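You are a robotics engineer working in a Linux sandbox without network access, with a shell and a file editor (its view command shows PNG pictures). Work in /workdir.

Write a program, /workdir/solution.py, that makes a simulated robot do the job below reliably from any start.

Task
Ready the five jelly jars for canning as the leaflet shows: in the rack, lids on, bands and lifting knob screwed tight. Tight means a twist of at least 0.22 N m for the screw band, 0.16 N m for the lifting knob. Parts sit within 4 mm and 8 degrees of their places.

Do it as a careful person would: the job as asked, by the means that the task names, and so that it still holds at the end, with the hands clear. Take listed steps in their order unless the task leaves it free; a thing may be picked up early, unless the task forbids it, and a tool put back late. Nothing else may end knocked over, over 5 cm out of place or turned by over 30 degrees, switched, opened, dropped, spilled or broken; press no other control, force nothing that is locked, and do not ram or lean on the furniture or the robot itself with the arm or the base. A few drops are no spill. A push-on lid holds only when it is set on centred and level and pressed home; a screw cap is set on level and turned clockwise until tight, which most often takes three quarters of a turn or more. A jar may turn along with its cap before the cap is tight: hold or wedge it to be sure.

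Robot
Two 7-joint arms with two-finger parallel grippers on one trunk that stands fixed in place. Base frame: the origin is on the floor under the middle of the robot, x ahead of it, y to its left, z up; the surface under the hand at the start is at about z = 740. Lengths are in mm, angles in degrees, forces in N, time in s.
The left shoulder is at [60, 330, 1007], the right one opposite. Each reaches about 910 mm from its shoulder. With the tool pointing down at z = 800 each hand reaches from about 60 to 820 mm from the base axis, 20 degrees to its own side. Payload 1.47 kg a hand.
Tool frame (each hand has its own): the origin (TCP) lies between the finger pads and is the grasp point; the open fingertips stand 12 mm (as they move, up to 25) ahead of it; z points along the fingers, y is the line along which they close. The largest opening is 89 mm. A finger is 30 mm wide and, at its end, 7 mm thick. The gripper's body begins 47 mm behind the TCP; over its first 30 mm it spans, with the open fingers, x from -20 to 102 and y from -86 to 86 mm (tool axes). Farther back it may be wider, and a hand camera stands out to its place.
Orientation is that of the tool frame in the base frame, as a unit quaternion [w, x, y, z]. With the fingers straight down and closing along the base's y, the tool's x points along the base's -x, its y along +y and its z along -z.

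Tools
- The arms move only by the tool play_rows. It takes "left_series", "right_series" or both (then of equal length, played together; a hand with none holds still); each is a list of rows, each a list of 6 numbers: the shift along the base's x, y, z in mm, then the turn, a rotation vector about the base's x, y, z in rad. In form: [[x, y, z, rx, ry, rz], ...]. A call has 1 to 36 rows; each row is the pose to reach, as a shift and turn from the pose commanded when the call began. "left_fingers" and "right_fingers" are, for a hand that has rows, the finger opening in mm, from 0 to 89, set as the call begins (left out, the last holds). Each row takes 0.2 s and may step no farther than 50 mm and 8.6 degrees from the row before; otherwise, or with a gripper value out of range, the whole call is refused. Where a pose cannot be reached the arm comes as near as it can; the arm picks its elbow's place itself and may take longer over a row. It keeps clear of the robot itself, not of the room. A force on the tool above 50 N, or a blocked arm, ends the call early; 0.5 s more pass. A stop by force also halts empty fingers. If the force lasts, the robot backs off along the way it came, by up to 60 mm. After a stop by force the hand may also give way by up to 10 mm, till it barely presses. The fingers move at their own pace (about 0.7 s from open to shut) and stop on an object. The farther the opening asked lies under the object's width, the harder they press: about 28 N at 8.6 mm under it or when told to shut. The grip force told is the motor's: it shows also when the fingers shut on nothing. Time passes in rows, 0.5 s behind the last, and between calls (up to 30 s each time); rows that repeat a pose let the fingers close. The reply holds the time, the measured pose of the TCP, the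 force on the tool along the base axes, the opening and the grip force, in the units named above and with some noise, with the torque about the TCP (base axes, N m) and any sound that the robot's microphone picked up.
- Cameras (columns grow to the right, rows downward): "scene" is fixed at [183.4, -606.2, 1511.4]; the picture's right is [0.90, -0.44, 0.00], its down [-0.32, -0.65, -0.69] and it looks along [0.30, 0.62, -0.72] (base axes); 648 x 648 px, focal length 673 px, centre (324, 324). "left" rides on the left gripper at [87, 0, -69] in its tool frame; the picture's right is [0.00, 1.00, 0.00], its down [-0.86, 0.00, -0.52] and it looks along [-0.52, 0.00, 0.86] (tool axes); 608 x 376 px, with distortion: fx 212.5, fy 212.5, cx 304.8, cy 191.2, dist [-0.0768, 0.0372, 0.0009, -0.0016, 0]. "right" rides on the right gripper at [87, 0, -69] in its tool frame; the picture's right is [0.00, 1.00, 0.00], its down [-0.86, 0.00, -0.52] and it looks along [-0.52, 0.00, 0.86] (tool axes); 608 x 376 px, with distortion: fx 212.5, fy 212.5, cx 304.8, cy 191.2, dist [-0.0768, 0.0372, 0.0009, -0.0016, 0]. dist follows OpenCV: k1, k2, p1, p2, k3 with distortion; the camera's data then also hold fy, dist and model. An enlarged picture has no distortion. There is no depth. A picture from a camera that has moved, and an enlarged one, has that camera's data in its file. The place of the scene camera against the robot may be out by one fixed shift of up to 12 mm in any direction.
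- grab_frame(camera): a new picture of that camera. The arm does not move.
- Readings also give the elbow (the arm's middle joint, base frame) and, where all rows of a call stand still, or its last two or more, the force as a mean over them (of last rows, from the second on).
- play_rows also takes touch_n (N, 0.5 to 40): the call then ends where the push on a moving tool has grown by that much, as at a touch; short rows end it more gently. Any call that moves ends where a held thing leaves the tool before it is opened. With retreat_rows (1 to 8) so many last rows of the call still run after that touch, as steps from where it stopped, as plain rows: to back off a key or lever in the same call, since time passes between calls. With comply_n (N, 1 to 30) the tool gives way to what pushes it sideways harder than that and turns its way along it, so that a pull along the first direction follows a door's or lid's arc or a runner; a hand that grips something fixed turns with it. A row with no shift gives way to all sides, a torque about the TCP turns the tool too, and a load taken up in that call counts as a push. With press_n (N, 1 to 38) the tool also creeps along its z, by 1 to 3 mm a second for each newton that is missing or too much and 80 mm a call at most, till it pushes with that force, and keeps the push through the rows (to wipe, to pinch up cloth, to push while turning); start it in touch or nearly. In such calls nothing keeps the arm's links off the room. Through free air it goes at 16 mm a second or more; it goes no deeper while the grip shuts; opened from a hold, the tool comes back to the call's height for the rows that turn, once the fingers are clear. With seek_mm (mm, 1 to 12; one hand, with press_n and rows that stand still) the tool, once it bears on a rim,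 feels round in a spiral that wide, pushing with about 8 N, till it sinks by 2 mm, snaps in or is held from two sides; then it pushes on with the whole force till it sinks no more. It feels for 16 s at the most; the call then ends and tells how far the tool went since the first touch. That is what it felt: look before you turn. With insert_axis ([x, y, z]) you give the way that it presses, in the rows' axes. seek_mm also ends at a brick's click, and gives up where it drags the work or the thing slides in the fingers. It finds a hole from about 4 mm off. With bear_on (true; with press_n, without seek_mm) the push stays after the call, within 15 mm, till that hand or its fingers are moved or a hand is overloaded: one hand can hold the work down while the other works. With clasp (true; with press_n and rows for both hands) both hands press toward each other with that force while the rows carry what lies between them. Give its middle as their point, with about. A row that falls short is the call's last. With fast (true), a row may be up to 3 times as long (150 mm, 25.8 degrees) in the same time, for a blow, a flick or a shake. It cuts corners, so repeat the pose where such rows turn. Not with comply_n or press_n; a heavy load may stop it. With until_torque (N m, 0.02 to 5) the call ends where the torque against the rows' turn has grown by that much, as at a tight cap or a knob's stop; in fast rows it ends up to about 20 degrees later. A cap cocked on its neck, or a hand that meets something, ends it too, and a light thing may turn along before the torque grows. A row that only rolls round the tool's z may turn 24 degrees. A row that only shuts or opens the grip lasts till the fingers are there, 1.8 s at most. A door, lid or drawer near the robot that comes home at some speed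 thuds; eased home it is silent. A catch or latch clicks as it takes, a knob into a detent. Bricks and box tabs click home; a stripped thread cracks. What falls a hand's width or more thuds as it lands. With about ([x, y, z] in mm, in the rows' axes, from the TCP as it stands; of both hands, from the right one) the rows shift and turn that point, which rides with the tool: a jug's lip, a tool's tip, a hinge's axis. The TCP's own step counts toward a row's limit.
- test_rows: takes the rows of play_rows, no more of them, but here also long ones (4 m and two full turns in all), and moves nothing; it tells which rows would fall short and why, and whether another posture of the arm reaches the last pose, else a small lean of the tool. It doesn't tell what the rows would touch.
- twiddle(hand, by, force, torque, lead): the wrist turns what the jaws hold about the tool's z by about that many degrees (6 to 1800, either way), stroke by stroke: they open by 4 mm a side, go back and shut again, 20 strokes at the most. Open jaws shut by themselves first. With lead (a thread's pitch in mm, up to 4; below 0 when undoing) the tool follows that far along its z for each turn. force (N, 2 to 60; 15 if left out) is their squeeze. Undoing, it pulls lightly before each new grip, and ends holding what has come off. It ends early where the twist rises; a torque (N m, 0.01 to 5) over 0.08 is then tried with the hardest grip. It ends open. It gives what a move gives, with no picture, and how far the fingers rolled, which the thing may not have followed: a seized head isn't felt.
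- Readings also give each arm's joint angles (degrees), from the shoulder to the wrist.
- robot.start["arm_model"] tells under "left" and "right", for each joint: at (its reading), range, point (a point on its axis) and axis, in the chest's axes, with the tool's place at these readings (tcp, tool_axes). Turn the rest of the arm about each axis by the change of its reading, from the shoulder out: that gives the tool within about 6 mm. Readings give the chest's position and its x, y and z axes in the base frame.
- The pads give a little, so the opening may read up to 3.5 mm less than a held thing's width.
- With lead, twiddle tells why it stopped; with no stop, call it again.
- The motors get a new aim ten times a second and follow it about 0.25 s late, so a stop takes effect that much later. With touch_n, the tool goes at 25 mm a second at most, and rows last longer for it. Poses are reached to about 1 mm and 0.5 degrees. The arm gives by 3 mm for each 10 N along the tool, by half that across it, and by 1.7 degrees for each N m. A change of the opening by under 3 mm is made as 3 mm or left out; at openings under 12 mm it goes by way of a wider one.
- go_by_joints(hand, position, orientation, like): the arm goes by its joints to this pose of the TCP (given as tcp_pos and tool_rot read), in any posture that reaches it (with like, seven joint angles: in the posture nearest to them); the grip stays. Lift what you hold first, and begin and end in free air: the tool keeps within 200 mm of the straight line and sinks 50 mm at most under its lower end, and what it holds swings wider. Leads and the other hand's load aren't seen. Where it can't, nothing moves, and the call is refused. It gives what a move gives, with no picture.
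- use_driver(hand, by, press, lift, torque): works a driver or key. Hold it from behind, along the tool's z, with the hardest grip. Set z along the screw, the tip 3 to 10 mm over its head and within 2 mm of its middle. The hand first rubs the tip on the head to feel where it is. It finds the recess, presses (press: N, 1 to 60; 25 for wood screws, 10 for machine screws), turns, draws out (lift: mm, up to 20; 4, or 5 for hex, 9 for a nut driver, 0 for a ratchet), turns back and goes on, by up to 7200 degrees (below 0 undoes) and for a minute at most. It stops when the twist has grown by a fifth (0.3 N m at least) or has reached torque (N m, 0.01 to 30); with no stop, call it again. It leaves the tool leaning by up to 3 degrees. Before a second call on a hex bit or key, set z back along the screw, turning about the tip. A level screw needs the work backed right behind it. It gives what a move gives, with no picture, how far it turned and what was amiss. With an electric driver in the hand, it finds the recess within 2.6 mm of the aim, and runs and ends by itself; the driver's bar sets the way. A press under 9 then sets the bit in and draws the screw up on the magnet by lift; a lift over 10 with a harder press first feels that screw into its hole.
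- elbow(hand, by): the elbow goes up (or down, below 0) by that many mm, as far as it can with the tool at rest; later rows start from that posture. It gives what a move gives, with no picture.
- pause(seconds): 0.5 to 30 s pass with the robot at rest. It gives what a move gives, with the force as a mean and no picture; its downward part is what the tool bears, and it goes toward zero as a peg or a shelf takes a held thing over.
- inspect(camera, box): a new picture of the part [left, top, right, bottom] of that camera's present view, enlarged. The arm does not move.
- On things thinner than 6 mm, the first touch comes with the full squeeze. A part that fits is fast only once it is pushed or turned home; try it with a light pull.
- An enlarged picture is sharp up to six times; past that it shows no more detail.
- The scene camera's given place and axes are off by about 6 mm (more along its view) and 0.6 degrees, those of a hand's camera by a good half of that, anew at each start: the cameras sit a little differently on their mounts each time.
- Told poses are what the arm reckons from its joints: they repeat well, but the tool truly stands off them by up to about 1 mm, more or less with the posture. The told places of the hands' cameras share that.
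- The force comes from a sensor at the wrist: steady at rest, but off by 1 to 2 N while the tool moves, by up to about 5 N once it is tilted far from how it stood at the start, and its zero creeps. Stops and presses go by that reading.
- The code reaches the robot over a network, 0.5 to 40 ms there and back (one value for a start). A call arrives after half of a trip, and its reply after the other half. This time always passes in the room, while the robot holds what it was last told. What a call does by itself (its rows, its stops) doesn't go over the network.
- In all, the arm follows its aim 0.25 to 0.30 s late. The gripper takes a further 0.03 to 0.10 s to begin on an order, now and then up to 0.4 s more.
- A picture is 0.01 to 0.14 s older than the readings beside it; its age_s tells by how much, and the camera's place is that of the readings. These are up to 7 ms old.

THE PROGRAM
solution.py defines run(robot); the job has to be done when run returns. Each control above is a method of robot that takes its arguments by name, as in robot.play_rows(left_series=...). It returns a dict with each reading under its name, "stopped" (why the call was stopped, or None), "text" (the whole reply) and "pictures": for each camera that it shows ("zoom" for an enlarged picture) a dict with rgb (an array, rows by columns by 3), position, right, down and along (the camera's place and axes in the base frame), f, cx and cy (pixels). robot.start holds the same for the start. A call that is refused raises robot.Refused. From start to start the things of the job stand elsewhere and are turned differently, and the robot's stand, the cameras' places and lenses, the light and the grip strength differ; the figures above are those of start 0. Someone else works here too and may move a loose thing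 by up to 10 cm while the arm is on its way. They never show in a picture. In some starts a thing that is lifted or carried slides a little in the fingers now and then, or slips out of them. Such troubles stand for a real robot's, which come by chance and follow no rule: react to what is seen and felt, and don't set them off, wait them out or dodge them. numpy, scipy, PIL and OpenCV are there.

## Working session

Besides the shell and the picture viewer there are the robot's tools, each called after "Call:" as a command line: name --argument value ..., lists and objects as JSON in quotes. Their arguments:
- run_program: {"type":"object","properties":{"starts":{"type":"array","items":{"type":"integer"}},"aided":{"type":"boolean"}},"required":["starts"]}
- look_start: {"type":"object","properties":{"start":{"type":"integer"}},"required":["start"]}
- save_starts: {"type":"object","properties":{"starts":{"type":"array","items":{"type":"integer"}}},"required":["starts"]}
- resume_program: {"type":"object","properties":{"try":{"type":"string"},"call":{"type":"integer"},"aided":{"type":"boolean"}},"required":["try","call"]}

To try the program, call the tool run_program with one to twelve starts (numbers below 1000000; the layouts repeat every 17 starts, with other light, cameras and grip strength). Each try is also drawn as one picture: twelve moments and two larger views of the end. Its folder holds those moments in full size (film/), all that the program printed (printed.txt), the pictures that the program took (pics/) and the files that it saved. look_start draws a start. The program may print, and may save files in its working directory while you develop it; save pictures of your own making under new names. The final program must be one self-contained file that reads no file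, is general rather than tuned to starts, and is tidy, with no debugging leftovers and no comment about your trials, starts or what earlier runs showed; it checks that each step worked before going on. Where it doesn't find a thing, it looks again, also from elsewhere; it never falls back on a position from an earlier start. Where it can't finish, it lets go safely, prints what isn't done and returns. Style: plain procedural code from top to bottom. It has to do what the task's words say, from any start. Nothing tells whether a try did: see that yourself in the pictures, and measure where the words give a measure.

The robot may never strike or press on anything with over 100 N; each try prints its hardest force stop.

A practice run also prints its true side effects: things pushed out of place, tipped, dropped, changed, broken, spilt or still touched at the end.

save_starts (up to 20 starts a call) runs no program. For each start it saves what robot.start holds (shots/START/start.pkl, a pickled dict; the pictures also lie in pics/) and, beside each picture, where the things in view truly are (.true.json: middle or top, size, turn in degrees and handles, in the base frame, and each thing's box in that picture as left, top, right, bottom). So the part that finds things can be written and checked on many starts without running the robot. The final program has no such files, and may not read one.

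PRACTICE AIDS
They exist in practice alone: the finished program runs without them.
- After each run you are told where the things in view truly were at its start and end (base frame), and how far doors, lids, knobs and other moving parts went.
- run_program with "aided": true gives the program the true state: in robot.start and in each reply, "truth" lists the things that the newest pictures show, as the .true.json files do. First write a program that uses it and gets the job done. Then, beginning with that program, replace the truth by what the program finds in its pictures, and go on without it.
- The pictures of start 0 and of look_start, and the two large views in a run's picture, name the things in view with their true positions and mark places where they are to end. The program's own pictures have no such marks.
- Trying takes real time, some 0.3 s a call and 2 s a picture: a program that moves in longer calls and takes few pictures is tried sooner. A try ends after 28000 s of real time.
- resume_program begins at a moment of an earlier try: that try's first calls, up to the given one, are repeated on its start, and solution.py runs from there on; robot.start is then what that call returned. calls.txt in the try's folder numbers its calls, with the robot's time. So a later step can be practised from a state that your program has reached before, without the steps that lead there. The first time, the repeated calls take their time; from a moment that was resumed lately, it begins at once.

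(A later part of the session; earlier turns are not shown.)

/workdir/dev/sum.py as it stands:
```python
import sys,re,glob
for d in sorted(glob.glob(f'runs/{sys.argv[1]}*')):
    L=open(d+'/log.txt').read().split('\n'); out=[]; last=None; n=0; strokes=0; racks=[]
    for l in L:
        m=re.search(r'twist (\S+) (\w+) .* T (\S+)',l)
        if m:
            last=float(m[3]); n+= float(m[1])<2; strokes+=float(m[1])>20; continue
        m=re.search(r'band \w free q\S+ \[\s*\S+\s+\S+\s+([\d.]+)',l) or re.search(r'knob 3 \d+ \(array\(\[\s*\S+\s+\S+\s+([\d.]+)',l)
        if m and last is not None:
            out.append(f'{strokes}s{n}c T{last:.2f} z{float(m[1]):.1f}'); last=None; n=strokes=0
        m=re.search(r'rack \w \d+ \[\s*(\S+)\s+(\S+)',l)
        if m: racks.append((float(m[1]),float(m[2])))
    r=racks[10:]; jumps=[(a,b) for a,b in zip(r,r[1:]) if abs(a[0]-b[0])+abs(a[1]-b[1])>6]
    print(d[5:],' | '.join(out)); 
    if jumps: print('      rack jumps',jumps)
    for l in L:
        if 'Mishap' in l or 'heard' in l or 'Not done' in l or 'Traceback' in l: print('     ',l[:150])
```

Call:
run_program --starts '[94,101,86]' --aided true

```text
start 94: the program ran to its end; ended at 1308 s after 746 calls; force stops 0; side effects: none; picture: runs/056_start94/film.png
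truly, at the start (base frame, mm): canner rack middle [694.0, 87.0, 799.0], turned -97.0 degrees; plum jelly jar middle [680.0, 448.0, 783.0], turned -90.0 degrees; flat jar lid middle [683.0, -118.0, 763.0], turned -90.0 degrees; plum jelly jar middle [680.0, 360.0, 783.0], turned -90.0 degrees; flat jar lid middle [683.0, -205.0, 763.0], turned -90.0 degrees; plum jelly jar middle [697.0, 281.0, 783.0], turned -108.0 degrees; flat jar lid middle [683.0, -293.0, 763.0], turned -90.0 degrees; plum jelly jar middle [874.0, 307.0, 776.0], turned -131.0 degrees; flat jar lid middle [771.0, -117.0, 763.0], turned -90.0 degrees; plum jelly jar middle [615.0, 595.0, 776.0], turned 102.0 degrees; flat jar lid middle [771.0, -205.0, 763.0], turned -90.0 degrees; screw band middle [529.0, -92.0, 751.0], turned -27.0 degrees; screw band middle [595.0, -206.0, 755.0], turned 90.0 degrees; screw band middle [538.0, -309.0, 752.0], turned -152.0 degrees; screw band middle [586.0, 297.0, 755.0], turned -152.0 degrees; screw band middle [786.0, 432.0, 755.0], turned 7.0 degrees
truly, at the end (base frame, mm): canner rack middle [699.0, 89.0, 799.0], turned -89.0 degrees; plum jelly jar middle [640.0, 131.0, 782.0], turned -118.0 degrees; flat jar lid middle [771.0, 89.0, 818.0], turned -22.0 degrees; plum jelly jar middle [770.0, 89.0, 782.0], turned -15.0 degrees; flat jar lid middle [721.0, 157.0, 818.0], turned -1.0 degrees; plum jelly jar middle [639.0, 46.0, 782.0], turned -26.0 degrees; flat jar lid middle [639.0, 47.0, 818.0], turned 14.0 degrees; plum jelly jar middle [721.0, 157.0, 782.0], turned -141.0 degrees; flat jar lid middle [640.0, 131.0, 818.0], turned -4.0 degrees; plum jelly jar middle [721.0, 19.0, 782.0], turned 116.0 degrees; flat jar lid middle [720.0, 19.0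, 818.0], turned 7.0 degrees; screw band middle [640.0, 131.0, 815.0], turned -80.0 degrees; screw band middle [721.0, 19.0, 815.0], turned 80.0 degrees; screw band middle [639.0, 46.0, 815.0], turned -153.0 degrees; screw band middle [721.0, 157.0, 815.0], turned 152.0 degrees; screw band middle [770.0, 89.0, 815.0], turned -16.0 degrees
[1308|746] Done.

start 101: the program ran to its end; ended at 1299 s after 743 calls; force stops 0; side effects: none; picture: runs/056_start101/film.png
truly, at the start (base frame, mm): canner rack middle [654.0, 133.0, 799.0], turned -94.0 degrees; plum jelly jar middle [640.0, 483.0, 783.0], turned -92.0 degrees; flat jar lid middle [629.0, -39.0, 763.0], turned -89.0 degrees; plum jelly jar middle [637.0, 395.0, 783.0], turned -92.0 degrees; flat jar lid middle [631.0, -127.0, 763.0], turned -89.0 degrees; plum jelly jar middle [745.0, 316.0, 783.0], turned 175.0 degrees; flat jar lid middle [632.0, -215.0, 763.0], turned -89.0 degrees; plum jelly jar middle [531.0, 574.0, 776.0], turned 81.0 degrees; flat jar lid middle [717.0, -38.0, 763.0], turned -89.0 degrees; plum jelly jar middle [497.0, 455.0, 781.0], turned 112.0 degrees; flat jar lid middle [719.0, -126.0, 763.0], turned -89.0 degrees; screw band middle [656.0, -311.0, 748.0], turned -2.0 degrees; screw band middle [543.0, -129.0, 755.0], turned 91.0 degrees; screw band middle [529.0, -334.0, 748.0], turned -146.0 degrees; screw band middle [677.0, 607.0, 748.0], turned 152.0 degrees; screw band middle [546.0, 372.0, 755.0], turned 6.0 degrees
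truly, at the end (base frame, mm): canner rack middle [661.0, 136.0, 799.0], turned -91.0 degrees; plum jelly jar middle [686.0, 204.0, 782.0], turned -23.0 degrees; flat jar lid middle [686.0, 204.0, 818.0], turned 7.0 degrees; plum jelly jar middle [683.0, 67.0, 782.0], turned -78.0 degrees; flat jar lid middle [735.0, 133.0, 818.0], turned 21.0 degrees; plum jelly jar middle [734.0, 133.0, 782.0], turned -112.0 degrees; flat jar lid middle [602.0, 95.0, 818.0], turned 7.0 degrees; plum jelly jar middle [603.0, 95.0, 782.0], turned 116.0 degrees; flat jar lid middle [605.0, 179.0, 818.0], turned -22.0 degrees; plum jelly jar middle [604.0, 179.0, 782.0], turned 111.0 degrees; flat jar lid middle [682.0, 66.0, 818.0], turned 16.0 degrees; screw band middle [604.0, 179.0, 815.0], turned 22.0 degrees; screw band middle [686.0, 204.0, 815.0], turned 76.0 degrees; screw band middle [683.0, 67.0, 815.0], turned -133.0 degrees; screw band middle [603.0, 95.0, 815.0], turned 63.0 degrees; screw band middle [734.0, 133.0, 815.0], turned -22.0 degrees
[1299|743] Done.

start 86: the program ran to its end; ended at 1330 s after 759 calls; force stops 0; side effects: none; picture: runs/056_start86/film.png
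truly, at the start (base frame, mm): canner rack middle [697.0, 36.0, 799.0], turned -89.0 degrees; plum jelly jar middle [680.0, 398.0, 783.0], turned -90.0 degrees; flat jar lid middle [695.0, -129.0, 763.0], turned -90.0 degrees; plum jelly jar middle [680.0, 310.0, 783.0], turned -90.0 degrees; flat jar lid middle [696.0, -217.0, 763.0], turned -90.0 degrees; plum jelly jar middle [744.0, 207.0, 783.0], turned 92.0 degrees; flat jar lid middle [696.0, -305.0, 763.0], turned -90.0 degrees; plum jelly jar middle [858.0, 196.0, 776.0], turned 23.0 degrees; flat jar lid middle [783.0, -129.0, 763.0], turned -90.0 degrees; plum jelly jar middle [537.0, 391.0, 780.0], turned -127.0 degrees; flat jar lid middle [784.0, -217.0, 763.0], turned -90.0 degrees; screw band middle [606.0, -155.0, 755.0], turned -89.0 degrees; screw band middle [549.0, -237.0, 752.0], turned -154.0 degrees; screw band middle [592.0, -401.0, 748.0], turned 10.0 degrees; screw band middle [661.0, 523.0, 748.0], turned -32.0 degrees; screw band middle [528.0, 204.0, 752.0], turned 163.0 degrees
truly, at the end (base frame, mm): canner rack middle [678.0, 34.0, 799.0], turned -90.0 degrees; plum jelly jar middle [700.0, 104.0, 782.0], turned -13.0 degrees; flat jar lid middle [618.0, -8.0, 818.0], turned 24.0 degrees; plum jelly jar middle [619.0, 78.0, 782.0], turned -77.0 degrees; flat jar lid middle [700.0, -37.0, 818.0], turned 9.0 degrees; plum jelly jar middle [751.0, 33.0, 782.0], turned 150.0 degrees; flat jar lid middle [619.0, 78.0, 818.0], turned 9.0 degrees; plum jelly jar middle [701.0, -36.0, 782.0], turned 120.0 degrees; flat jar lid middle [751.0, 33.0, 818.0], turned 25.0 degrees; plum jelly jar middle [618.0, -8.0, 782.0], turned -154.0 degrees; flat jar lid middle [700.0, 104.0, 818.0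], turned 6.0 degrees; screw band middle [701.0, -36.0, 815.0], turned -89.0 degrees; screw band middle [751.0, 33.0, 815.0], turned -105.0 degrees; screw band middle [619.0, 78.0, 815.0], turned 24.0 degrees; screw band middle [700.0, 104.0, 815.0], turned -104.0 degrees; screw band middle [618.0, -8.0, 815.0], turned 126.0 degrees
[1330|759] Done.
```

```bash
cd /workdir; python dev/sum.py 056; grep -A9 -m3 "^\[.*\] put" runs/056_start94/log.txt | cut -c1-130 | head -24; cat src/*.py > solution.py; python -m py_compile solution.py; diff tmp/solution_053.py solution.py
```

```text
056_start101 5s2c T0.50 z823.2 | 5s2c T0.45 z821.7 | 5s3c T0.50 z822.6 | 5s2c T0.45 z821.8 | 5s2c T0.43 z821.5 | 9s12c T0.55 z880.0
      rack jumps [((654.5, 131.9), (658.3, 134.5))]
056_start86 5s3c T0.45 z821.7 | 5s2c T0.45 z821.7 | 5s2c T0.46 z821.6 | 5s4c T0.50 z821.6 | 5s3c T0.42 z822.9 | 9s14c T0.66 z880.2
      rack jumps [((697.3, 36.4), (679.2, 35.1))]
056_start94 5s2c T0.40 z822.4 | 5s8c T0.40 z822.0 | 5s2c T0.40 z822.7 | 5s3c T0.38 z821.5 | 5s4c T0.44 z821.9
[79|53] put 3
[82|55]    rack l 77 [694.4  87.2 746.   -7.2] (array([0.4, 0.2]), -97.0)
[82|56]    jar l free q0.85 [658.3 103.5 954.4] d[ 0.2 -0.3  0.1] tilt 0.5 err [ 0.1 -0.7 -0.6] t0
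[82|56]    held moved [ 0.3  0.2 -0.1] 0.3
[87|58]    jar l free q0.86 [630.2  53.1 858.5] d[ 0. -0.  0.] tilt 0.2 err [ 1.3  0.  -0.5] t0
[87|58]    held moved [ 0.1  0.  -0. ] 0.1
[93|61]    feel False [ 0.7 -0.5  3.4] [1.2, -0.4, 2.3]
[99|66]    jar l level q0.87 [630.6  51.3 817.9] d[ 0.1 -0.8 -0.1] tilt 0.3 err [ 0.7 -0.8 -0.1] t0
[102|68]    jar l free q0.83 [680.6 448.7 818.6] d[ 0.6 -1.3 -0.4] tilt 0.1 err [ 0.6  0.7 -0.4] t0
[102|68] pick jar left 0
--
[112|74] put 2
[117|76]    rack l 72 [694.5  87.4 746.   -7.2] (array([0.5, 0.4]), -97.0)
[117|77]    jar l free q0.80 [676.  122.9 955. ] d[-0.2 -0.8  0.2] tilt 0.3 err [ 0.2 -0.1 -1. ] t0
[117|77]    held moved [ 0.6  0.5 -0.2] 0.2
[121|79]    jar l free q0.79 [641.  137.5 857.3] d[ 0.   0.1 -0. ] tilt 0.2 err [ 0.1 -0.5 -0.7] t0
[121|79]    held moved [-0.1 -0.1  0. ] 0.1
[128|82]    feel True [ 1.3 -0.4  3.1] [0.2, -0.1, -1.5]
[132|86]    jar l level q0.86 [642.3 136.6 817.9] d[ 1.  -0.8 -0.1] tilt 0.3 err [ 0.4 -0.6 -0.1] t0
[136|88]    jar l free q0.82 [615.4 595.5 811. ] d[ 1.4  1.5 -8. ] tilt 0.5 err [ 0.7  0.7 -1. ] t0
[136|88] pick jar left 15
--
[146|94] put 4
[152|97]    rack l 65 [694.9  87.5 746.   -7.2] (array([0.9, 0.5]), -97.0)
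37a38
> sag = dict.fromkeys(SIDE, 0.0)  # per hand: how much lower it stands than its readings tell
438c439,440
<     face = sample(view["rgb"], project(view, in_plane(top - 9 * UP, UP, offsets(11, 1.0))))
---
>     square = offsets(20, 1.0)
>     face = sample(view["rgb"], project(view, in_plane(top - 9 * UP, UP, square)))
440c442,443
<     return (grey / ndimage.median_filter(grey, 9, mode="nearest")).min() < 0.85
---
>     dots = (grey < 0.88 * ndimage.median_filter(grey, 9)) & (np.abs(square) < 17)
>     return ndimage.label(dots, np.ones((3, 3)))[1] >= 4
560c563
<     return np.array(now[hand + "_tcp_pos"], float), Rotation.from_quat([x, y, z, w]).as_matrix()
---
>     return np.array(now[hand + "_tcp_pos"]) - sag[hand] * UP, Rotation.from_quat([x, y, z, w]).as_matrix()
977c980
<             mount, rack, misfit = fit_mount(sightings)
---
>             (shift, twist), rack, misfit = fit_mount(sightings)
979c982,984
<                 cameras[hand]["mount"] = mount
---
>                 share = (rack[2] - rack_point(PLATE)[2]) / 2  # arm and mount share the error in the plate's height
>                 sag[hand] += share
>                 cameras[hand]["mount"] = (shift + [0, 0, share], twist)
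1183c1188
<     for turn in (0, 30, -30):
---
>     for aside in (0, 45, -45):
1194c1199
<             travel(robot, hand, *viewpoint(hand, below, turned(UP, turn) @ rotation, safe_height(kind), 19))
---
>             travel(robot, hand, *viewpoint(hand, below + aside * rotation[:, 1], rotation, safe_height(kind), 19))
1239c1244
<     gap, leeway = {"jar": (28.0, 3.5), "lid": (11.0, 7.0), "band": (14.0, 4.0)}[kind]
---
>     gap, leeway = {"jar": (28.0, 5.0), "lid": (11.0, 7.0), "band": (14.0, 4.0)}[kind]
```

```bash
cd /workdir; tail -12 runs/056_start94/log.txt | cut -c1-170
```

```text
[1282|730]    twist 1.5 False [699.4  89.6 884.8] 34 [-4.0, 0.5, 9.6] T 0.19 0.0 39.6 [ 379.6 -480.2  990.4] [-1.3, 0.2, -1.0]
[1284|731]    twist 1.5 False [699.4  89.6 884.8] 33 [-3.8, 0.5, 9.5] T 0.22 0.0 39.6 [ 379.6 -480.2  990.4] [-1.3, 0.1, -1.0]
[1285|732]    twist 1.5 False [699.4  89.5 884.8] 32 [-4.0, 1.1, 9.3] T 0.23 0.01 39.6 [ 379.6 -480.2  990.4] [-1.1, 0.0, -0.8]
[1286|733]    twist 1.5 False [699.5  89.5 884.8] 30 [-4.7, 1.5, 9.0] T 0.24 0.0 39.6 [ 379.6 -480.2  990.4] [-1.0, 0.0, -1.1]
[1287|734]    twist 1.5 False [699.6  89.4 884.7] 29 [-4.9, 1.9, 9.3] T 0.24 0.01 39.6 [ 379.6 -480.1  990.4] [-1.0, -0.2, -0.7]
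[1288|735]    twist 1.5 False [699.6  89.4 884.7] 27 [-4.4, 0.9, 9.2] T 0.24 0.01 39.6 [ 379.6 -480.2  990.4] [-1.3, 0.0, -0.9]
[1289|736]    twist 1.5 False [699.7  89.4 884.7] 26 [-5.7, 1.7, 10.0] T 0.25 0.0 39.6 [ 379.6 -480.2  990.4] [-1.1, 0.0, -0.9]
[1290|737]    twist 1.5 False [699.7  89.3 884.6] 24 [-5.2, 1.8, 9.1] T 0.38 0.0 39.6 [ 379.6 -480.2  990.4] [-1.4, 0.2, -1.1]
[1304|745]    knob 3 107 (array([699.5,  89. , 879.3]), array([ 6.7,  0.9, 99.8]))
[1304|745] == state 36
[1308|746] Done.
[1308|746] END [3, 3, 3, 3, 3]
```

Call:
run_program --starts '[102,103,104,105,106,107,108,109,110,111,112,113]'

```text
start 102: the program ran to its end; ended at 1434 s after 851 calls; force stops 0; side effects: none; picture: runs/057_start102/film.png
truly, at the start (base frame, mm): canner rack middle [522.0, 85.0, 799.0], turned -86.0 degrees; plum jelly jar middle [480.0, 448.0, 783.0], turned -90.0 degrees; flat jar lid middle [458.0, -108.0, 763.0], turned -90.0 degrees; plum jelly jar middle [480.0, 360.0, 783.0], turned -90.0 degrees; flat jar lid middle [458.0, -196.0, 763.0], turned -90.0 degrees; plum jelly jar middle [581.0, 426.0, 783.0], turned 162.0 degrees; flat jar lid middle [457.0, -284.0, 763.0], turned -90.0 degrees; plum jelly jar middle [473.0, 548.0, 776.0], turned -71.0 degrees; flat jar lid middle [546.0, -109.0, 763.0], turned -90.0 degrees; plum jelly jar middle [499.0, 270.0, 783.0], turned 16.0 degrees; flat jar lid middle [546.0, -197.0, 763.0], turned -90.0 degrees; screw band middle [651.0, -93.0, 748.0], turned 67.0 degrees; screw band middle [360.0, -112.0, 755.0], turned 140.0 degrees; screw band middle [355.0, -323.0, 754.0], turned 26.0 degrees; screw band middle [361.0, 393.0, 755.0], turned -92.0 degrees; screw band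 middle [343.0, 153.0, 748.0], turned -121.0 degrees
truly, at the end (base frame, mm): canner rack middle [524.0, 84.0, 799.0], turned -90.0 degrees; plum jelly jar middle [465.0, 127.0, 782.0], turned -81.0 degrees; flat jar lid middle [597.0, 83.0, 818.0], turned 32.0 degrees; plum jelly jar middle [546.0, 153.0, 782.0], turned -20.0 degrees; flat jar lid middle [466.0, 127.0, 818.0], turned 5.0 degrees; plum jelly jar middle [464.0, 42.0, 782.0], turned 141.0 degrees; flat jar lid middle [546.0, 15.0, 818.0], turned 79.0 degrees; plum jelly jar middle [546.0, 15.0, 782.0], turned -94.0 degrees; flat jar lid middle [546.0, 153.0, 818.0], turned 27.0 degrees; plum jelly jar middle [596.0, 83.0, 782.0], turned 80.0 degrees; flat jar lid middle [465.0, 43.0, 818.0], turned 12.0 degrees; screw band middle [546.0, 15.0, 815.0], turned 130.0 degrees; screw band middle [464.0, 42.0, 815.0], turned 124.0 degrees; screw band middle [465.0, 127.0, 815.0], turned 122.0 degrees; screw band middle [596.0, 83.0, 815.0], turned -125.0 degrees; screw band middle [546.0, 153.0, 815.0], turned -120.0 degrees
Mishap: the right hand was stopped on its way.
Mishap: the fingers missed the lid.
Mishap: the fingers missed the lid.
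Mishap: the fingers missed the lid.
Done.

start 103: the program ran to its end; ended at 1323 s after 769 calls; force stops 0; side effects: none; picture: runs/057_start103/film.png
truly, at the start (base frame, mm): canner rack middle [697.0, 36.0, 799.0], turned -89.0 degrees; plum jelly jar middle [680.0, 398.0, 783.0], turned -90.0 degrees; flat jar lid middle [695.0, -129.0, 763.0], turned -90.0 degrees; plum jelly jar middle [680.0, 310.0, 783.0], turned -90.0 degrees; flat jar lid middle [696.0, -217.0, 763.0], turned -90.0 degrees; plum jelly jar middle [744.0, 207.0, 783.0], turned 92.0 degrees; flat jar lid middle [696.0, -305.0, 763.0], turned -90.0 degrees; plum jelly jar middle [858.0, 196.0, 776.0], turned 23.0 degrees; flat jar lid middle [783.0, -129.0, 763.0], turned -90.0 degrees; plum jelly jar middle [537.0, 391.0, 780.0], turned -127.0 degrees; flat jar lid middle [784.0, -217.0, 763.0], turned -90.0 degrees; screw band middle [606.0, -155.0, 755.0], turned -89.0 degrees; screw band middle [549.0, -237.0, 752.0], turned -154.0 degrees; screw band middle [592.0, -401.0, 748.0], turned 10.0 degrees; screw band middle [661.0, 523.0, 748.0], turned -32.0 degrees; screw band middle [528.0, 204.0, 752.0], turned 163.0 degrees
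truly, at the end (base frame, mm): canner rack middle [681.0, 42.0, 799.0], turned -86.0 degrees; plum jelly jar middle [698.0, 112.0, 782.0], turned -9.0 degrees; flat jar lid middle [624.0, -4.0, 818.0], turned 29.0 degrees; plum jelly jar middle [619.0, 80.0, 782.0], turned -32.0 degrees; flat jar lid middle [707.0, -26.0, 818.0], turned 13.0 degrees; plum jelly jar middle [753.0, 47.0, 782.0], turned 153.0 degrees; flat jar lid middle [619.0, 80.0, 818.0], turned 9.0 degrees; plum jelly jar middle [707.0, -26.0, 782.0], turned 125.0 degrees; flat jar lid middle [698.0, 112.0, 818.0], turned 21.0 degrees; plum jelly jar middle [625.0, -5.0, 782.0], turned -74.0 degrees; flat jar lid middle [753.0, 47.0, 818.0], turned 18.0 degrees; screw band middle [707.0, -26.0, 815.0], turned -86.0 degrees; screw band middle [625.0, -5.0, 815.0], turned -77.0 degrees; screw band middle [619.0, 80.0, 815.0], turned 24.0 degrees; screw band middle [698.0, 112.0, 815.0], turned -99.0 degrees; screw band middle [753.0, 47.0, 815.0], turned -116.0 degrees
Done.

start 104: the program ran to its end; ended at 1277 s after 720 calls; force stops 0; side effects: none; picture: runs/057_start104/film.png
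truly, at the start (base frame, mm): canner rack middle [610.0, -10.0, 799.0], turned -90.0 degrees; plum jelly jar middle [580.0, 348.0, 783.0], turned -90.0 degrees; flat jar lid middle [589.0, -191.0, 763.0], turned -88.0 degrees; plum jelly jar middle [580.0, 260.0, 783.0], turned -90.0 degrees; flat jar lid middle [592.0, -279.0, 763.0], turned -88.0 degrees; plum jelly jar middle [458.0, -67.0, 776.0], turned -179.0 degrees; flat jar lid middle [594.0, -367.0, 763.0], turned -88.0 degrees; plum jelly jar middle [473.0, 468.0, 776.0], turned -59.0 degrees; flat jar lid middle [677.0, -189.0, 763.0], turned -88.0 degrees; plum jelly jar middle [656.0, 477.0, 776.0], turned -101.0 degrees; flat jar lid middle [680.0, -277.0, 763.0], turned -88.0 degrees; screw band middle [436.0, -153.0, 751.0], turned 138.0 degrees; screw band middle [504.0, -282.0, 755.0], turned 92.0 degrees; screw band middle [536.0, -493.0, 748.0], turned 15.0 degrees; screw band middle [675.0, 180.0, 755.0], turned 155.0 degrees; screw band middle [438.0, 183.0, 752.0], turned -53.0 degrees
truly, at the end (base frame, mm): canner rack middle [607.0, -7.0, 799.0], turned -91.0 degrees; plum jelly jar middle [679.0, -7.0, 782.0], turned 166.0 degrees; flat jar lid middle [629.0, 63.0, 818.0], turned -142.0 degrees; plum jelly jar middle [630.0, 63.0, 782.0], turned 179.0 degrees; flat jar lid middle [679.0, -7.0, 818.0], turned -171.0 degrees; plum jelly jar middle [627.0, -76.0, 782.0], turned 125.0 degrees; flat jar lid middle [549.0, 36.0, 818.0], turned 166.0 degrees; plum jelly jar middle [549.0, 36.0, 782.0], turned 179.0 degrees; flat jar lid middle [548.0, -49.0, 818.0], turned -154.0 degrees; plum jelly jar middle [548.0, -50.0, 782.0], turned 168.0 degrees; flat jar lid middle [627.0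, -75.0, 818.0], turned -176.0 degrees; screw band middle [679.0, -7.0, 815.0], turned 116.0 degrees; screw band middle [549.0, 36.0, 815.0], turned -44.0 degrees; screw band middle [627.0, -76.0, 815.0], turned -96.0 degrees; screw band middle [548.0, -50.0, 815.0], turned -32.0 degrees; screw band middle [630.0, 63.0, 815.0], turned 149.0 degrees
Done.

start 105: the program ran to its end; ended at 1266 s after 715 calls; force stops 0; side effects: none; picture: runs/057_start105/film.png
truly, at the start (base frame, mm): canner rack middle [613.0, 81.0, 799.0], turned -93.0 degrees; plum jelly jar middle [580.0, 448.0, 783.0], turned -90.0 degrees; flat jar lid middle [587.0, -122.0, 763.0], turned -87.0 degrees; plum jelly jar middle [580.0, 360.0, 783.0], turned -90.0 degrees; flat jar lid middle [591.0, -210.0, 763.0], turned -87.0 degrees; plum jelly jar middle [758.0, 317.0, 776.0], turned 41.0 degrees; flat jar lid middle [596.0, -298.0, 763.0], turned -87.0 degrees; plum jelly jar middle [701.0, 419.0, 783.0], turned -180.0 degrees; flat jar lid middle [674.0, -117.0, 763.0], turned -87.0 degrees; plum jelly jar middle [590.0, 273.0, 783.0], turned -61.0 degrees; flat jar lid middle [679.0, -205.0, 763.0], turned -87.0 degrees; screw band middle [499.0, -127.0, 755.0], turned 93.0 degrees; screw band middle [481.0, -265.0, 755.0], turned -158.0 degrees; screw band middle [456.0, -365.0, 751.0], turned -149.0 degrees; screw band middle [601.0, 594.0, 748.0], turned 18.0 degrees; screw band middle [471.0, 361.0, 755.0], turned 86.0 degrees
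truly, at the end (base frame, mm): canner rack middle [615.0, 85.0, 799.0], turned -90.0 degrees; plum jelly jar middle [556.0, 127.0, 782.0], turned -35.0 degrees; flat jar lid middle [689.0, 84.0, 818.0], turned 21.0 degrees; plum jelly jar middle [688.0, 85.0, 782.0], turned 16.0 degrees; flat jar lid middle [638.0, 155.0, 818.0], turned 5.0 degrees; plum jelly jar middle [556.0, 43.0, 782.0], turned 144.0 degrees; flat jar lid middle [636.0, 17.0, 818.0], turned 88.0 degrees; plum jelly jar middle [636.0, 16.0, 782.0], turned -141.0 degrees; flat jar lid middle [556.0, 128.0, 818.0], turned -3.0 degrees; plum jelly jar middle [637.0, 155.0, 782.0], turned 59.0 degrees; flat jar lid middle [556.0, 43.0, 818.0], turned 9.0 degrees; screw band middle [688.0, 85.0, 815.0], turned 116.0 degrees; screw band middle [637.0, 155.0, 815.0], turned -153.0 degrees; screw band middle [556.0, 43.0, 815.0], turned -170.0 degrees; screw band middle [636.0, 16.0, 815.0], turned -101.0 degrees; screw band middle [556.0, 127.0, 815.0], turned 28.0 degrees
Done.

start 106: the program ran to its end; ended at 1294 s after 730 calls; force stops 0; side effects: none; picture: runs/057_start106/film.png
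truly, at the start (base frame, mm): canner rack middle [560.0, 40.0, 799.0], turned -90.0 degrees; plum jelly jar middle [530.0, 398.0, 783.0], turned -90.0 degrees; flat jar lid middle [547.0, -146.0, 763.0], turned -100.0 degrees; plum jelly jar middle [530.0, 310.0, 783.0], turned -90.0 degrees; flat jar lid middle [531.0, -233.0, 763.0], turned -100.0 degrees; plum jelly jar middle [541.0, 492.0, 776.0], turned -43.0 degrees; flat jar lid middle [515.0, -319.0, 763.0], turned -100.0 degrees; plum jelly jar middle [420.0, 337.0, 783.0], turned 50.0 degrees; flat jar lid middle [633.0, -162.0, 763.0], turned -100.0 degrees; plum jelly jar middle [649.0, 200.0, 783.0], turned 153.0 degrees; flat jar lid middle [617.0, -249.0, 763.0], turned -100.0 degrees; screw band middle [406.0, -23.0, 748.0], turned -179.0 degrees; screw band middle [385.0, -206.0, 752.0], turned 46.0 degrees; screw band middle [588.0, -367.0, 755.0], turned 77.0 degrees; screw band middle [554.0, 212.0, 755.0], turned -60.0 degrees; screw band middle [674.0, 350.0, 752.0], turned 51.0 degrees
truly, at the end (base frame, mm): canner rack middle [558.0, 38.0, 799.0], turned -92.0 degrees; plum jelly jar middle [583.0, 107.0, 782.0], turned -112.0 degrees; flat jar lid middle [583.0, 107.0, 818.0], turned -25.0 degrees; plum jelly jar middle [502.0, 81.0, 782.0], turned -32.0 degrees; flat jar lid middle [497.0, -2.0, 818.0], turned -21.0 degrees; plum jelly jar middle [632.0, 35.0, 782.0], turned -34.0 degrees; flat jar lid middle [633.0, 35.0, 818.0], turned -29.0 degrees; plum jelly jar middle [578.0, -32.0, 782.0], turned 114.0 degrees; flat jar lid middle [577.0, -32.0, 818.0], turned 43.0 degrees; plum jelly jar middle [497.0, -3.0, 782.0], turned 154.0 degrees; flat jar lid middle [502.0,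 81.0, 818.0], turned -40.0 degrees; screw band middle [583.0, 107.0, 815.0], turned -175.0 degrees; screw band middle [578.0, -32.0, 815.0], turned 107.0 degrees; screw band middle [497.0, -3.0, 815.0], turned 95.0 degrees; screw band middle [502.0, 81.0, 815.0], turned -158.0 degrees; screw band middle [632.0, 35.0, 815.0], turned -76.0 degrees
Done.

start 107: the program ran to its end; ended at 1274 s after 707 calls; force stops 0; side effects: none; picture: runs/057_start107/film.png
truly, at the start (base frame, mm): canner rack middle [562.0, 49.0, 799.0], turned -90.0 degrees; plum jelly jar middle [530.0, 401.0, 783.0], turned -92.0 degrees; flat jar lid middle [549.0, -131.0, 763.0], turned -94.0 degrees; plum jelly jar middle [527.0, 313.0, 783.0], turned -92.0 degrees; flat jar lid middle [542.0, -219.0, 763.0], turned -94.0 degrees; plum jelly jar middle [406.0, 138.0, 776.0], turned 179.0 degrees; flat jar lid middle [535.0, -307.0, 763.0], turned -94.0 degrees; plum jelly jar middle [721.0, 374.0, 776.0], turned -135.0 degrees; flat jar lid middle [636.0, -138.0, 763.0], turned -94.0 degrees; plum jelly jar middle [678.0, 219.0, 779.0], turned 114.0 degrees; flat jar lid middle [630.0, -226.0, 763.0], turned -94.0 degrees; screw band middle [398.0, -11.0, 748.0], turned -121.0 degrees; screw band middle [532.0, -448.0, 748.0], turned 175.0 degrees; screw band middle [454.0, -225.0, 755.0], turned -109.0 degrees; screw band middle [421.0, 333.0, 755.0], turned -93.0 degrees; screw band middle [544.0, 214.0, 755.0], turned 23.0 degrees
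truly, at the end (base frame, mm): canner rack middle [569.0, 47.0, 799.0], turned -89.0 degrees; plum jelly jar middle [590.0, 116.0, 782.0], turned -93.0 degrees; flat jar lid middle [642.0, 46.0, 818.0], turned 26.0 degrees; plum jelly jar middle [642.0, 47.0, 782.0], turned -90.0 degrees; flat jar lid middle [511.0, 4.0, 818.0], turned -16.0 degrees; plum jelly jar middle [511.0, 4.0, 782.0], turned -157.0 degrees; flat jar lid middle [592.0, -21.0, 818.0], turned 80.0 degrees; plum jelly jar middle [592.0, -21.0, 782.0], turned -144.0 degrees; flat jar lid middle [511.0, 89.0, 818.0], turned -45.0 degrees; plum jelly jar middle [511.0, 89.0, 782.0], turned 151.0 degrees; flat jar lid middle [591.0, 116.0, 818.0], turned 42.0 degrees; screw band middle [511.0, 89.0, 815.0], turned -71.0 degrees; screw band middle [511.0, 4.0, 815.0], turned -156.0 degrees; screw band middle [592.0, -21.0, 815.0], turned -36.0 degrees; screw band middle [642.0, 47.0, 815.0], turned -112.0 degrees; screw band middle [590.0, 116.0, 815.0], turned -3.0 degrees
Done.

start 108: the program ran to its end; ended at 1350 s after 777 calls; force stops 0; side effects: none; picture: runs/057_start108/film.png
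truly, at the start (base frame, mm): canner rack middle [710.0, 148.0, 799.0], turned -92.0 degrees; plum jelly jar middle [680.0, 498.0, 783.0], turned -90.0 degrees; flat jar lid middle [655.0, -24.0, 763.0], turned -87.0 degrees; plum jelly jar middle [680.0, 410.0, 783.0], turned -90.0 degrees; flat jar lid middle [658.0, -112.0, 763.0], turned -87.0 degrees; plum jelly jar middle [590.0, 383.0, 783.0], turned -180.0 degrees; flat jar lid middle [662.0, -200.0, 763.0], turned -87.0 degrees; plum jelly jar middle [683.0, 631.0, 776.0], turned -95.0 degrees; flat jar lid middle [742.0, -20.0, 763.0], turned -87.0 degrees; plum jelly jar middle [697.0, 314.0, 783.0], turned 120.0 degrees; flat jar lid middle [746.0, -108.0, 763.0], turned -87.0 degrees; screw band middle [616.0, -321.0, 748.0], turned 72.0 degrees; screw band middle [528.0, 104.0, 748.0], turned 159.0 degrees; screw band middle [576.0, -32.0, 755.0], turned 22.0 degrees; screw band middle [585.0, 478.0, 755.0], turned -34.0 degrees; screw band middle [539.0, 296.0, 752.0], turned 6.0 degrees
truly, at the end (base frame, mm): canner rack middle [712.0, 156.0, 799.0], turned -89.0 degrees; plum jelly jar middle [652.0, 114.0, 782.0], turned -8.0 degrees; flat jar lid middle [735.0, 227.0, 818.0], turned -18.0 degrees; plum jelly jar middle [735.0, 226.0, 782.0], turned 0.0 degrees; flat jar lid middle [654.0, 199.0, 818.0], turned -22.0 degrees; plum jelly jar middle [785.0, 156.0, 782.0], turned -142.0 degrees; flat jar lid middle [652.0, 114.0, 818.0], turned 8.0 degrees; plum jelly jar middle [735.0, 87.0, 782.0], turned -82.0 degrees; flat jar lid middle [786.0, 155.0, 818.0], turned -3.0 degrees; plum jelly jar middle [653.0, 199.0, 782.0], turned -164.0 degrees; flat jar lid middle [735.0, 87.0,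 818.0], turned 4.0 degrees; screw band middle [652.0, 114.0, 815.0], turned 89.0 degrees; screw band middle [735.0, 226.0, 815.0], turned 133.0 degrees; screw band middle [735.0, 87.0, 815.0], turned 65.0 degrees; screw band middle [653.0, 199.0, 815.0], turned -112.0 degrees; screw band middle [786.0, 156.0, 815.0], turned 97.0 degrees
Done.

start 109: the program ran to its end; ended at 1411 s after 822 calls; force stops 0; side effects: none; picture: runs/057_start109/film.png
truly, at the start (base frame, mm): canner rack middle [696.0, 47.0, 799.0], turned -93.0 degrees; plum jelly jar middle [701.0, 406.0, 783.0], turned -95.0 degrees; flat jar lid middle [704.0, -145.0, 763.0], turned -92.0 degrees; plum jelly jar middle [693.0, 319.0, 783.0], turned -95.0 degrees; flat jar lid middle [701.0, -233.0, 763.0], turned -92.0 degrees; plum jelly jar middle [678.0, 245.0, 783.0], turned 162.0 degrees; flat jar lid middle [698.0, -321.0, 763.0], turned -92.0 degrees; plum jelly jar middle [778.0, 260.0, 783.0], turned 160.0 degrees; flat jar lid middle [792.0, -148.0, 763.0], turned -92.0 degrees; plum jelly jar middle [534.0, 130.0, 776.0], turned -168.0 degrees; flat jar lid middle [789.0, -236.0, 763.0], turned -92.0 degrees; screw band middle [628.0, -120.0, 755.0], turned 26.0 degrees; screw band middle [613.0, -230.0, 755.0], turned 88.0 degrees; screw band middle [578.0, -328.0, 755.0], turned -156.0 degrees; screw band middle [801.0, 442.0, 754.0], turned -33.0 degrees; screw band middle [615.0, 337.0, 755.0], turned 17.0 degrees
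truly, at the end (base frame, mm): canner rack middle [686.0, 52.0, 799.0], turned -90.0 degrees; plum jelly jar middle [628.0, 10.0, 782.0], turned -152.0 degrees; flat jar lid middle [708.0, -17.0, 818.0], turned 7.0 degrees; plum jelly jar middle [710.0, 121.0, 782.0], turned 7.0 degrees; flat jar lid middle [627.0, 11.0, 818.0], turned 16.0 degrees; plum jelly jar middle [628.0, 95.0, 782.0], turned -171.0 degrees; flat jar lid middle [628.0, 96.0, 818.0], turned 16.0 degrees; plum jelly jar middle [759.0, 51.0, 782.0], turned -141.0 degrees; flat jar lid middle [759.0, 50.0, 818.0], turned 2.0 degrees; plum jelly jar middle [708.0, -18.0, 782.0], turned -112.0 degrees; flat jar lid middle [710.0, 121.0, 818.0], turned 8.0 degrees; screw band middle [710.0, 121.0, 815.0], turned 14.0 degrees; screw band middle [708.0, -18.0, 815.0], turned 85.0 degrees; screw band middle [628.0, 10.0, 815.0], turned -148.0 degrees; screw band middle [759.0, 51.0, 815.0], turned -145.0 degrees; screw band middle [628.0, 95.0, 815.0], turned -41.0 degrees
Mishap: the band can't be brought to a handy place.
Done.

start 110: the program ran to its end; ended at 1328 s after 771 calls; force stops 0; side effects: none; picture: runs/057_start110/film.png
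truly, at the start (base frame, mm): canner rack middle [660.0, 40.0, 799.0], turned -90.0 degrees; plum jelly jar middle [630.0, 398.0, 783.0], turned -90.0 degrees; flat jar lid middle [641.0, -172.0, 763.0], turned -90.0 degrees; plum jelly jar middle [630.0, 310.0, 783.0], turned -90.0 degrees; flat jar lid middle [642.0, -260.0, 763.0], turned -90.0 degrees; plum jelly jar middle [770.0, 353.0, 781.0], turned 125.0 degrees; flat jar lid middle [642.0, -348.0, 763.0], turned -90.0 degrees; plum jelly jar middle [652.0, 521.0, 776.0], turned -26.0 degrees; flat jar lid middle [729.0, -172.0, 763.0], turned -90.0 degrees; plum jelly jar middle [674.0, 210.0, 783.0], turned -34.0 degrees; flat jar lid middle [730.0, -260.0, 763.0], turned -90.0 degrees; screw band middle [553.0, -173.0, 755.0], turned 90.0 degrees; screw band middle [534.0, -258.0, 755.0], turned 8.0 degrees; screw band middle [496.0, -63.0, 748.0], turned 10.0 degrees; screw band middle [499.0, 130.0, 748.0], turned -165.0 degrees; screw band middle [491.0, 224.0, 753.0], turned 125.0 degrees
truly, at the end (base frame, mm): canner rack middle [660.0, 42.0, 799.0], turned -90.0 degrees; plum jelly jar middle [602.0, 85.0, 782.0], turned -79.0 degrees; flat jar lid middle [600.0, -1.0, 818.0], turned 2.0 degrees; plum jelly jar middle [600.0, -2.0, 782.0], turned -47.0 degrees; flat jar lid middle [683.0, 110.0, 818.0], turned 9.0 degrees; plum jelly jar middle [734.0, 41.0, 782.0], turned 121.0 degrees; flat jar lid middle [734.0, 41.0, 818.0], turned 29.0 degrees; plum jelly jar middle [683.0, 110.0, 782.0], turned 39.0 degrees; flat jar lid middle [682.0, -29.0, 818.0], turned 27.0 degrees; plum jelly jar middle [683.0, -28.0, 782.0], turned 20.0 degrees; flat jar lid middle [602.0, 85.0, 818.0],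 turned 8.0 degrees; screw band middle [683.0, 110.0, 815.0], turned 79.0 degrees; screw band middle [602.0, 85.0, 815.0], turned -21.0 degrees; screw band middle [734.0, 41.0, 815.0], turned -7.0 degrees; screw band middle [683.0, -28.0, 815.0], turned 153.0 degrees; screw band middle [600.0, -2.0, 815.0], turned 86.0 degrees
Done.

start 111: the program ran to its end; ended at 1319 s after 754 calls; force stops 0; side effects: none; picture: runs/057_start111/film.png
truly, at the start (base frame, mm): canner rack middle [694.0, 87.0, 799.0], turned -97.0 degrees; plum jelly jar middle [680.0, 448.0, 783.0], turned -90.0 degrees; flat jar lid middle [682.0, -118.0, 763.0], turned -90.0 degrees; plum jelly jar middle [680.0, 360.0, 783.0], turned -90.0 degrees; flat jar lid middle [683.0, -206.0, 763.0], turned -90.0 degrees; plum jelly jar middle [697.0, 281.0, 783.0], turned -108.0 degrees; flat jar lid middle [683.0, -294.0, 763.0], turned -90.0 degrees; plum jelly jar middle [874.0, 306.0, 776.0], turned -131.0 degrees; flat jar lid middle [770.0, -117.0, 763.0], turned -90.0 degrees; plum jelly jar middle [615.0, 595.0, 776.0], turned 102.0 degrees; flat jar lid middle [771.0, -205.0, 763.0], turned -90.0 degrees; screw band middle [529.0, -92.0, 751.0], turned -27.0 degrees; screw band middle [595.0, -206.0, 755.0], turned 90.0 degrees; screw band middle [538.0, -309.0, 752.0], turned -152.0 degrees; screw band middle [586.0, 297.0, 755.0], turned -152.0 degrees; screw band middle [786.0, 432.0, 755.0], turned 7.0 degrees
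truly, at the end (base frame, mm): canner rack middle [696.0, 87.0, 799.0], turned -91.0 degrees; plum jelly jar middle [638.0, 130.0, 782.0], turned -72.0 degrees; flat jar lid middle [770.0, 86.0, 818.0], turned -26.0 degrees; plum jelly jar middle [769.0, 87.0, 782.0], turned -17.0 degrees; flat jar lid middle [721.0, 157.0, 818.0], turned -2.0 degrees; plum jelly jar middle [637.0, 45.0, 782.0], turned -89.0 degrees; flat jar lid middle [637.0, 45.0, 818.0], turned 5.0 degrees; plum jelly jar middle [721.0, 157.0, 782.0], turned -137.0 degrees; flat jar lid middle [718.0, 18.0, 818.0], turned 3.0 degrees; plum jelly jar middle [718.0, 18.0, 782.0], turned 114.0 degrees; flat jar lid middle [639.0, 130.0, 818.0], turned 0.0 degrees; screw band middle [638.0, 130.0, 815.0], turned -58.0 degrees; screw band middle [718.0, 18.0, 815.0], turned 92.0 degrees; screw band middle [637.0, 45.0, 815.0], turned -172.0 degrees; screw band middle [721.0, 157.0, 815.0], turned 155.0 degrees; screw band middle [769.0, 87.0, 815.0], turned -21.0 degrees
Done.

start 112: the program ran to its end; ended at 1336 s after 773 calls; force stops 0; side effects: none; picture: runs/057_start112/film.png
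truly, at the start (base frame, mm): canner rack middle [665.0, 40.0, 799.0], turned -94.0 degrees; plum jelly jar middle [640.0, 393.0, 783.0], turned -87.0 degrees; flat jar lid middle [630.0, -142.0, 763.0], turned -90.0 degrees; plum jelly jar middle [645.0, 305.0, 783.0], turned -87.0 degrees; flat jar lid middle [630.0, -230.0, 763.0], turned -90.0 degrees; plum jelly jar middle [490.0, 111.0, 776.0], turned 62.0 degrees; flat jar lid middle [630.0, -318.0, 763.0], turned -90.0 degrees; plum jelly jar middle [748.0, 350.0, 783.0], turned -70.0 degrees; flat jar lid middle [718.0, -142.0, 763.0], turned -90.0 degrees; plum jelly jar middle [728.0, 202.0, 783.0], turned -173.0 degrees; flat jar lid middle [718.0, -230.0, 763.0], turned -90.0 degrees; screw band middle [560.0, -454.0, 748.0], turned -171.0 degrees; screw band middle [490.0, -229.0, 753.0], turned -111.0 degrees; screw band middle [542.0, -318.0, 755.0], turned 90.0 degrees; screw band middle [526.0, 301.0, 755.0], turned -17.0 degrees; screw band middle [562.0, 212.0, 755.0], turned 93.0 degrees
truly, at the end (base frame, mm): canner rack middle [672.0, 48.0, 799.0], turned -91.0 degrees; plum jelly jar middle [615.0, 91.0, 782.0], turned -39.0 degrees; flat jar lid middle [697.0, 116.0, 818.0], turned -20.0 degrees; plum jelly jar middle [697.0, 116.0, 782.0], turned 10.0 degrees; flat jar lid middle [611.0, 6.0, 818.0], turned 1.0 degrees; plum jelly jar middle [612.0, 6.0, 782.0], turned 86.0 degrees; flat jar lid middle [746.0, 46.0, 818.0], turned 21.0 degrees; plum jelly jar middle [694.0, -22.0, 782.0], turned -43.0 degrees; flat jar lid middle [693.0, -22.0, 818.0], turned 22.0 degrees; plum jelly jar middle [746.0, 46.0, 782.0], turned -100.0 degrees; flat jar lid middle [615.0, 91.0, 818.0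], turned -32.0 degrees; screw band middle [612.0, 6.0, 815.0], turned -151.0 degrees; screw band middle [746.0, 46.0, 815.0], turned -74.0 degrees; screw band middle [694.0, -22.0, 815.0], turned 43.0 degrees; screw band middle [615.0, 91.0, 815.0], turned -70.0 degrees; screw band middle [697.0, 116.0, 815.0], turned 161.0 degrees
Mishap: the right hand was stopped on its way.
Done.

start 113: the program ran to its end; ended at 1299 s after 718 calls; force stops 0; side effects: none; picture: runs/057_start113/film.png
truly, at the start (base frame, mm): canner rack middle [560.0, 40.0, 799.0], turned -90.0 degrees; plum jelly jar middle [530.0, 398.0, 783.0], turned -90.0 degrees; flat jar lid middle [541.0, -172.0, 763.0], turned -97.0 degrees; plum jelly jar middle [530.0, 310.0, 783.0], turned -90.0 degrees; flat jar lid middle [531.0, -259.0, 763.0], turned -97.0 degrees; plum jelly jar middle [487.0, 216.0, 783.0], turned -76.0 degrees; flat jar lid middle [520.0, -347.0, 763.0], turned -97.0 degrees; plum jelly jar middle [481.0, 502.0, 776.0], turned 86.0 degrees; flat jar lid middle [629.0, -183.0, 763.0], turned -97.0 degrees; plum jelly jar middle [622.0, 339.0, 783.0], turned 27.0 degrees; flat jar lid middle [618.0, -270.0, 763.0], turned -97.0 degrees; screw band middle [401.0, 147.0, 748.0], turned 119.0 degrees; screw band middle [448.0, -351.0, 755.0], turned 165.0 degrees; screw band middle [426.0, -159.0, 755.0], turned -77.0 degrees; screw band middle [396.0, 253.0, 753.0], turned -32.0 degrees; screw band middle [694.0, 207.0, 748.0], turned 15.0 degrees
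truly, at the end (base frame, mm): canner rack middle [561.0, 43.0, 799.0], turned -89.0 degrees; plum jelly jar middle [584.0, -26.0, 782.0], turned -28.0 degrees; flat jar lid middle [582.0, 111.0, 818.0], turned -18.0 degrees; plum jelly jar middle [633.0, 44.0, 782.0], turned -87.0 degrees; flat jar lid middle [583.0, -26.0, 818.0], turned 93.0 degrees; plum jelly jar middle [502.0, 86.0, 782.0], turned -52.0 degrees; flat jar lid middle [503.0, 0.0, 818.0], turned 14.0 degrees; plum jelly jar middle [503.0, 0.0, 782.0], turned 129.0 degrees; flat jar lid middle [502.0, 85.0, 818.0], turned -32.0 degrees; plum jelly jar middle [582.0, 111.0, 782.0], turned 106.0 degrees; flat jar lid middle [633.0, 44.0, 818.0], turned -26.0 degrees; screw band middle [582.0, 111.0, 815.0], turned 128.0 degrees; screw band middle [503.0, 0.0, 815.0], turned -177.0 degrees; screw band middle [584.0, -26.0, 815.0], turned -17.0 degrees; screw band middle [502.0, 86.0, 815.0], turned -162.0 degrees; screw band middle [633.0, 44.0, 815.0], turned 41.0 degrees
Done.
```

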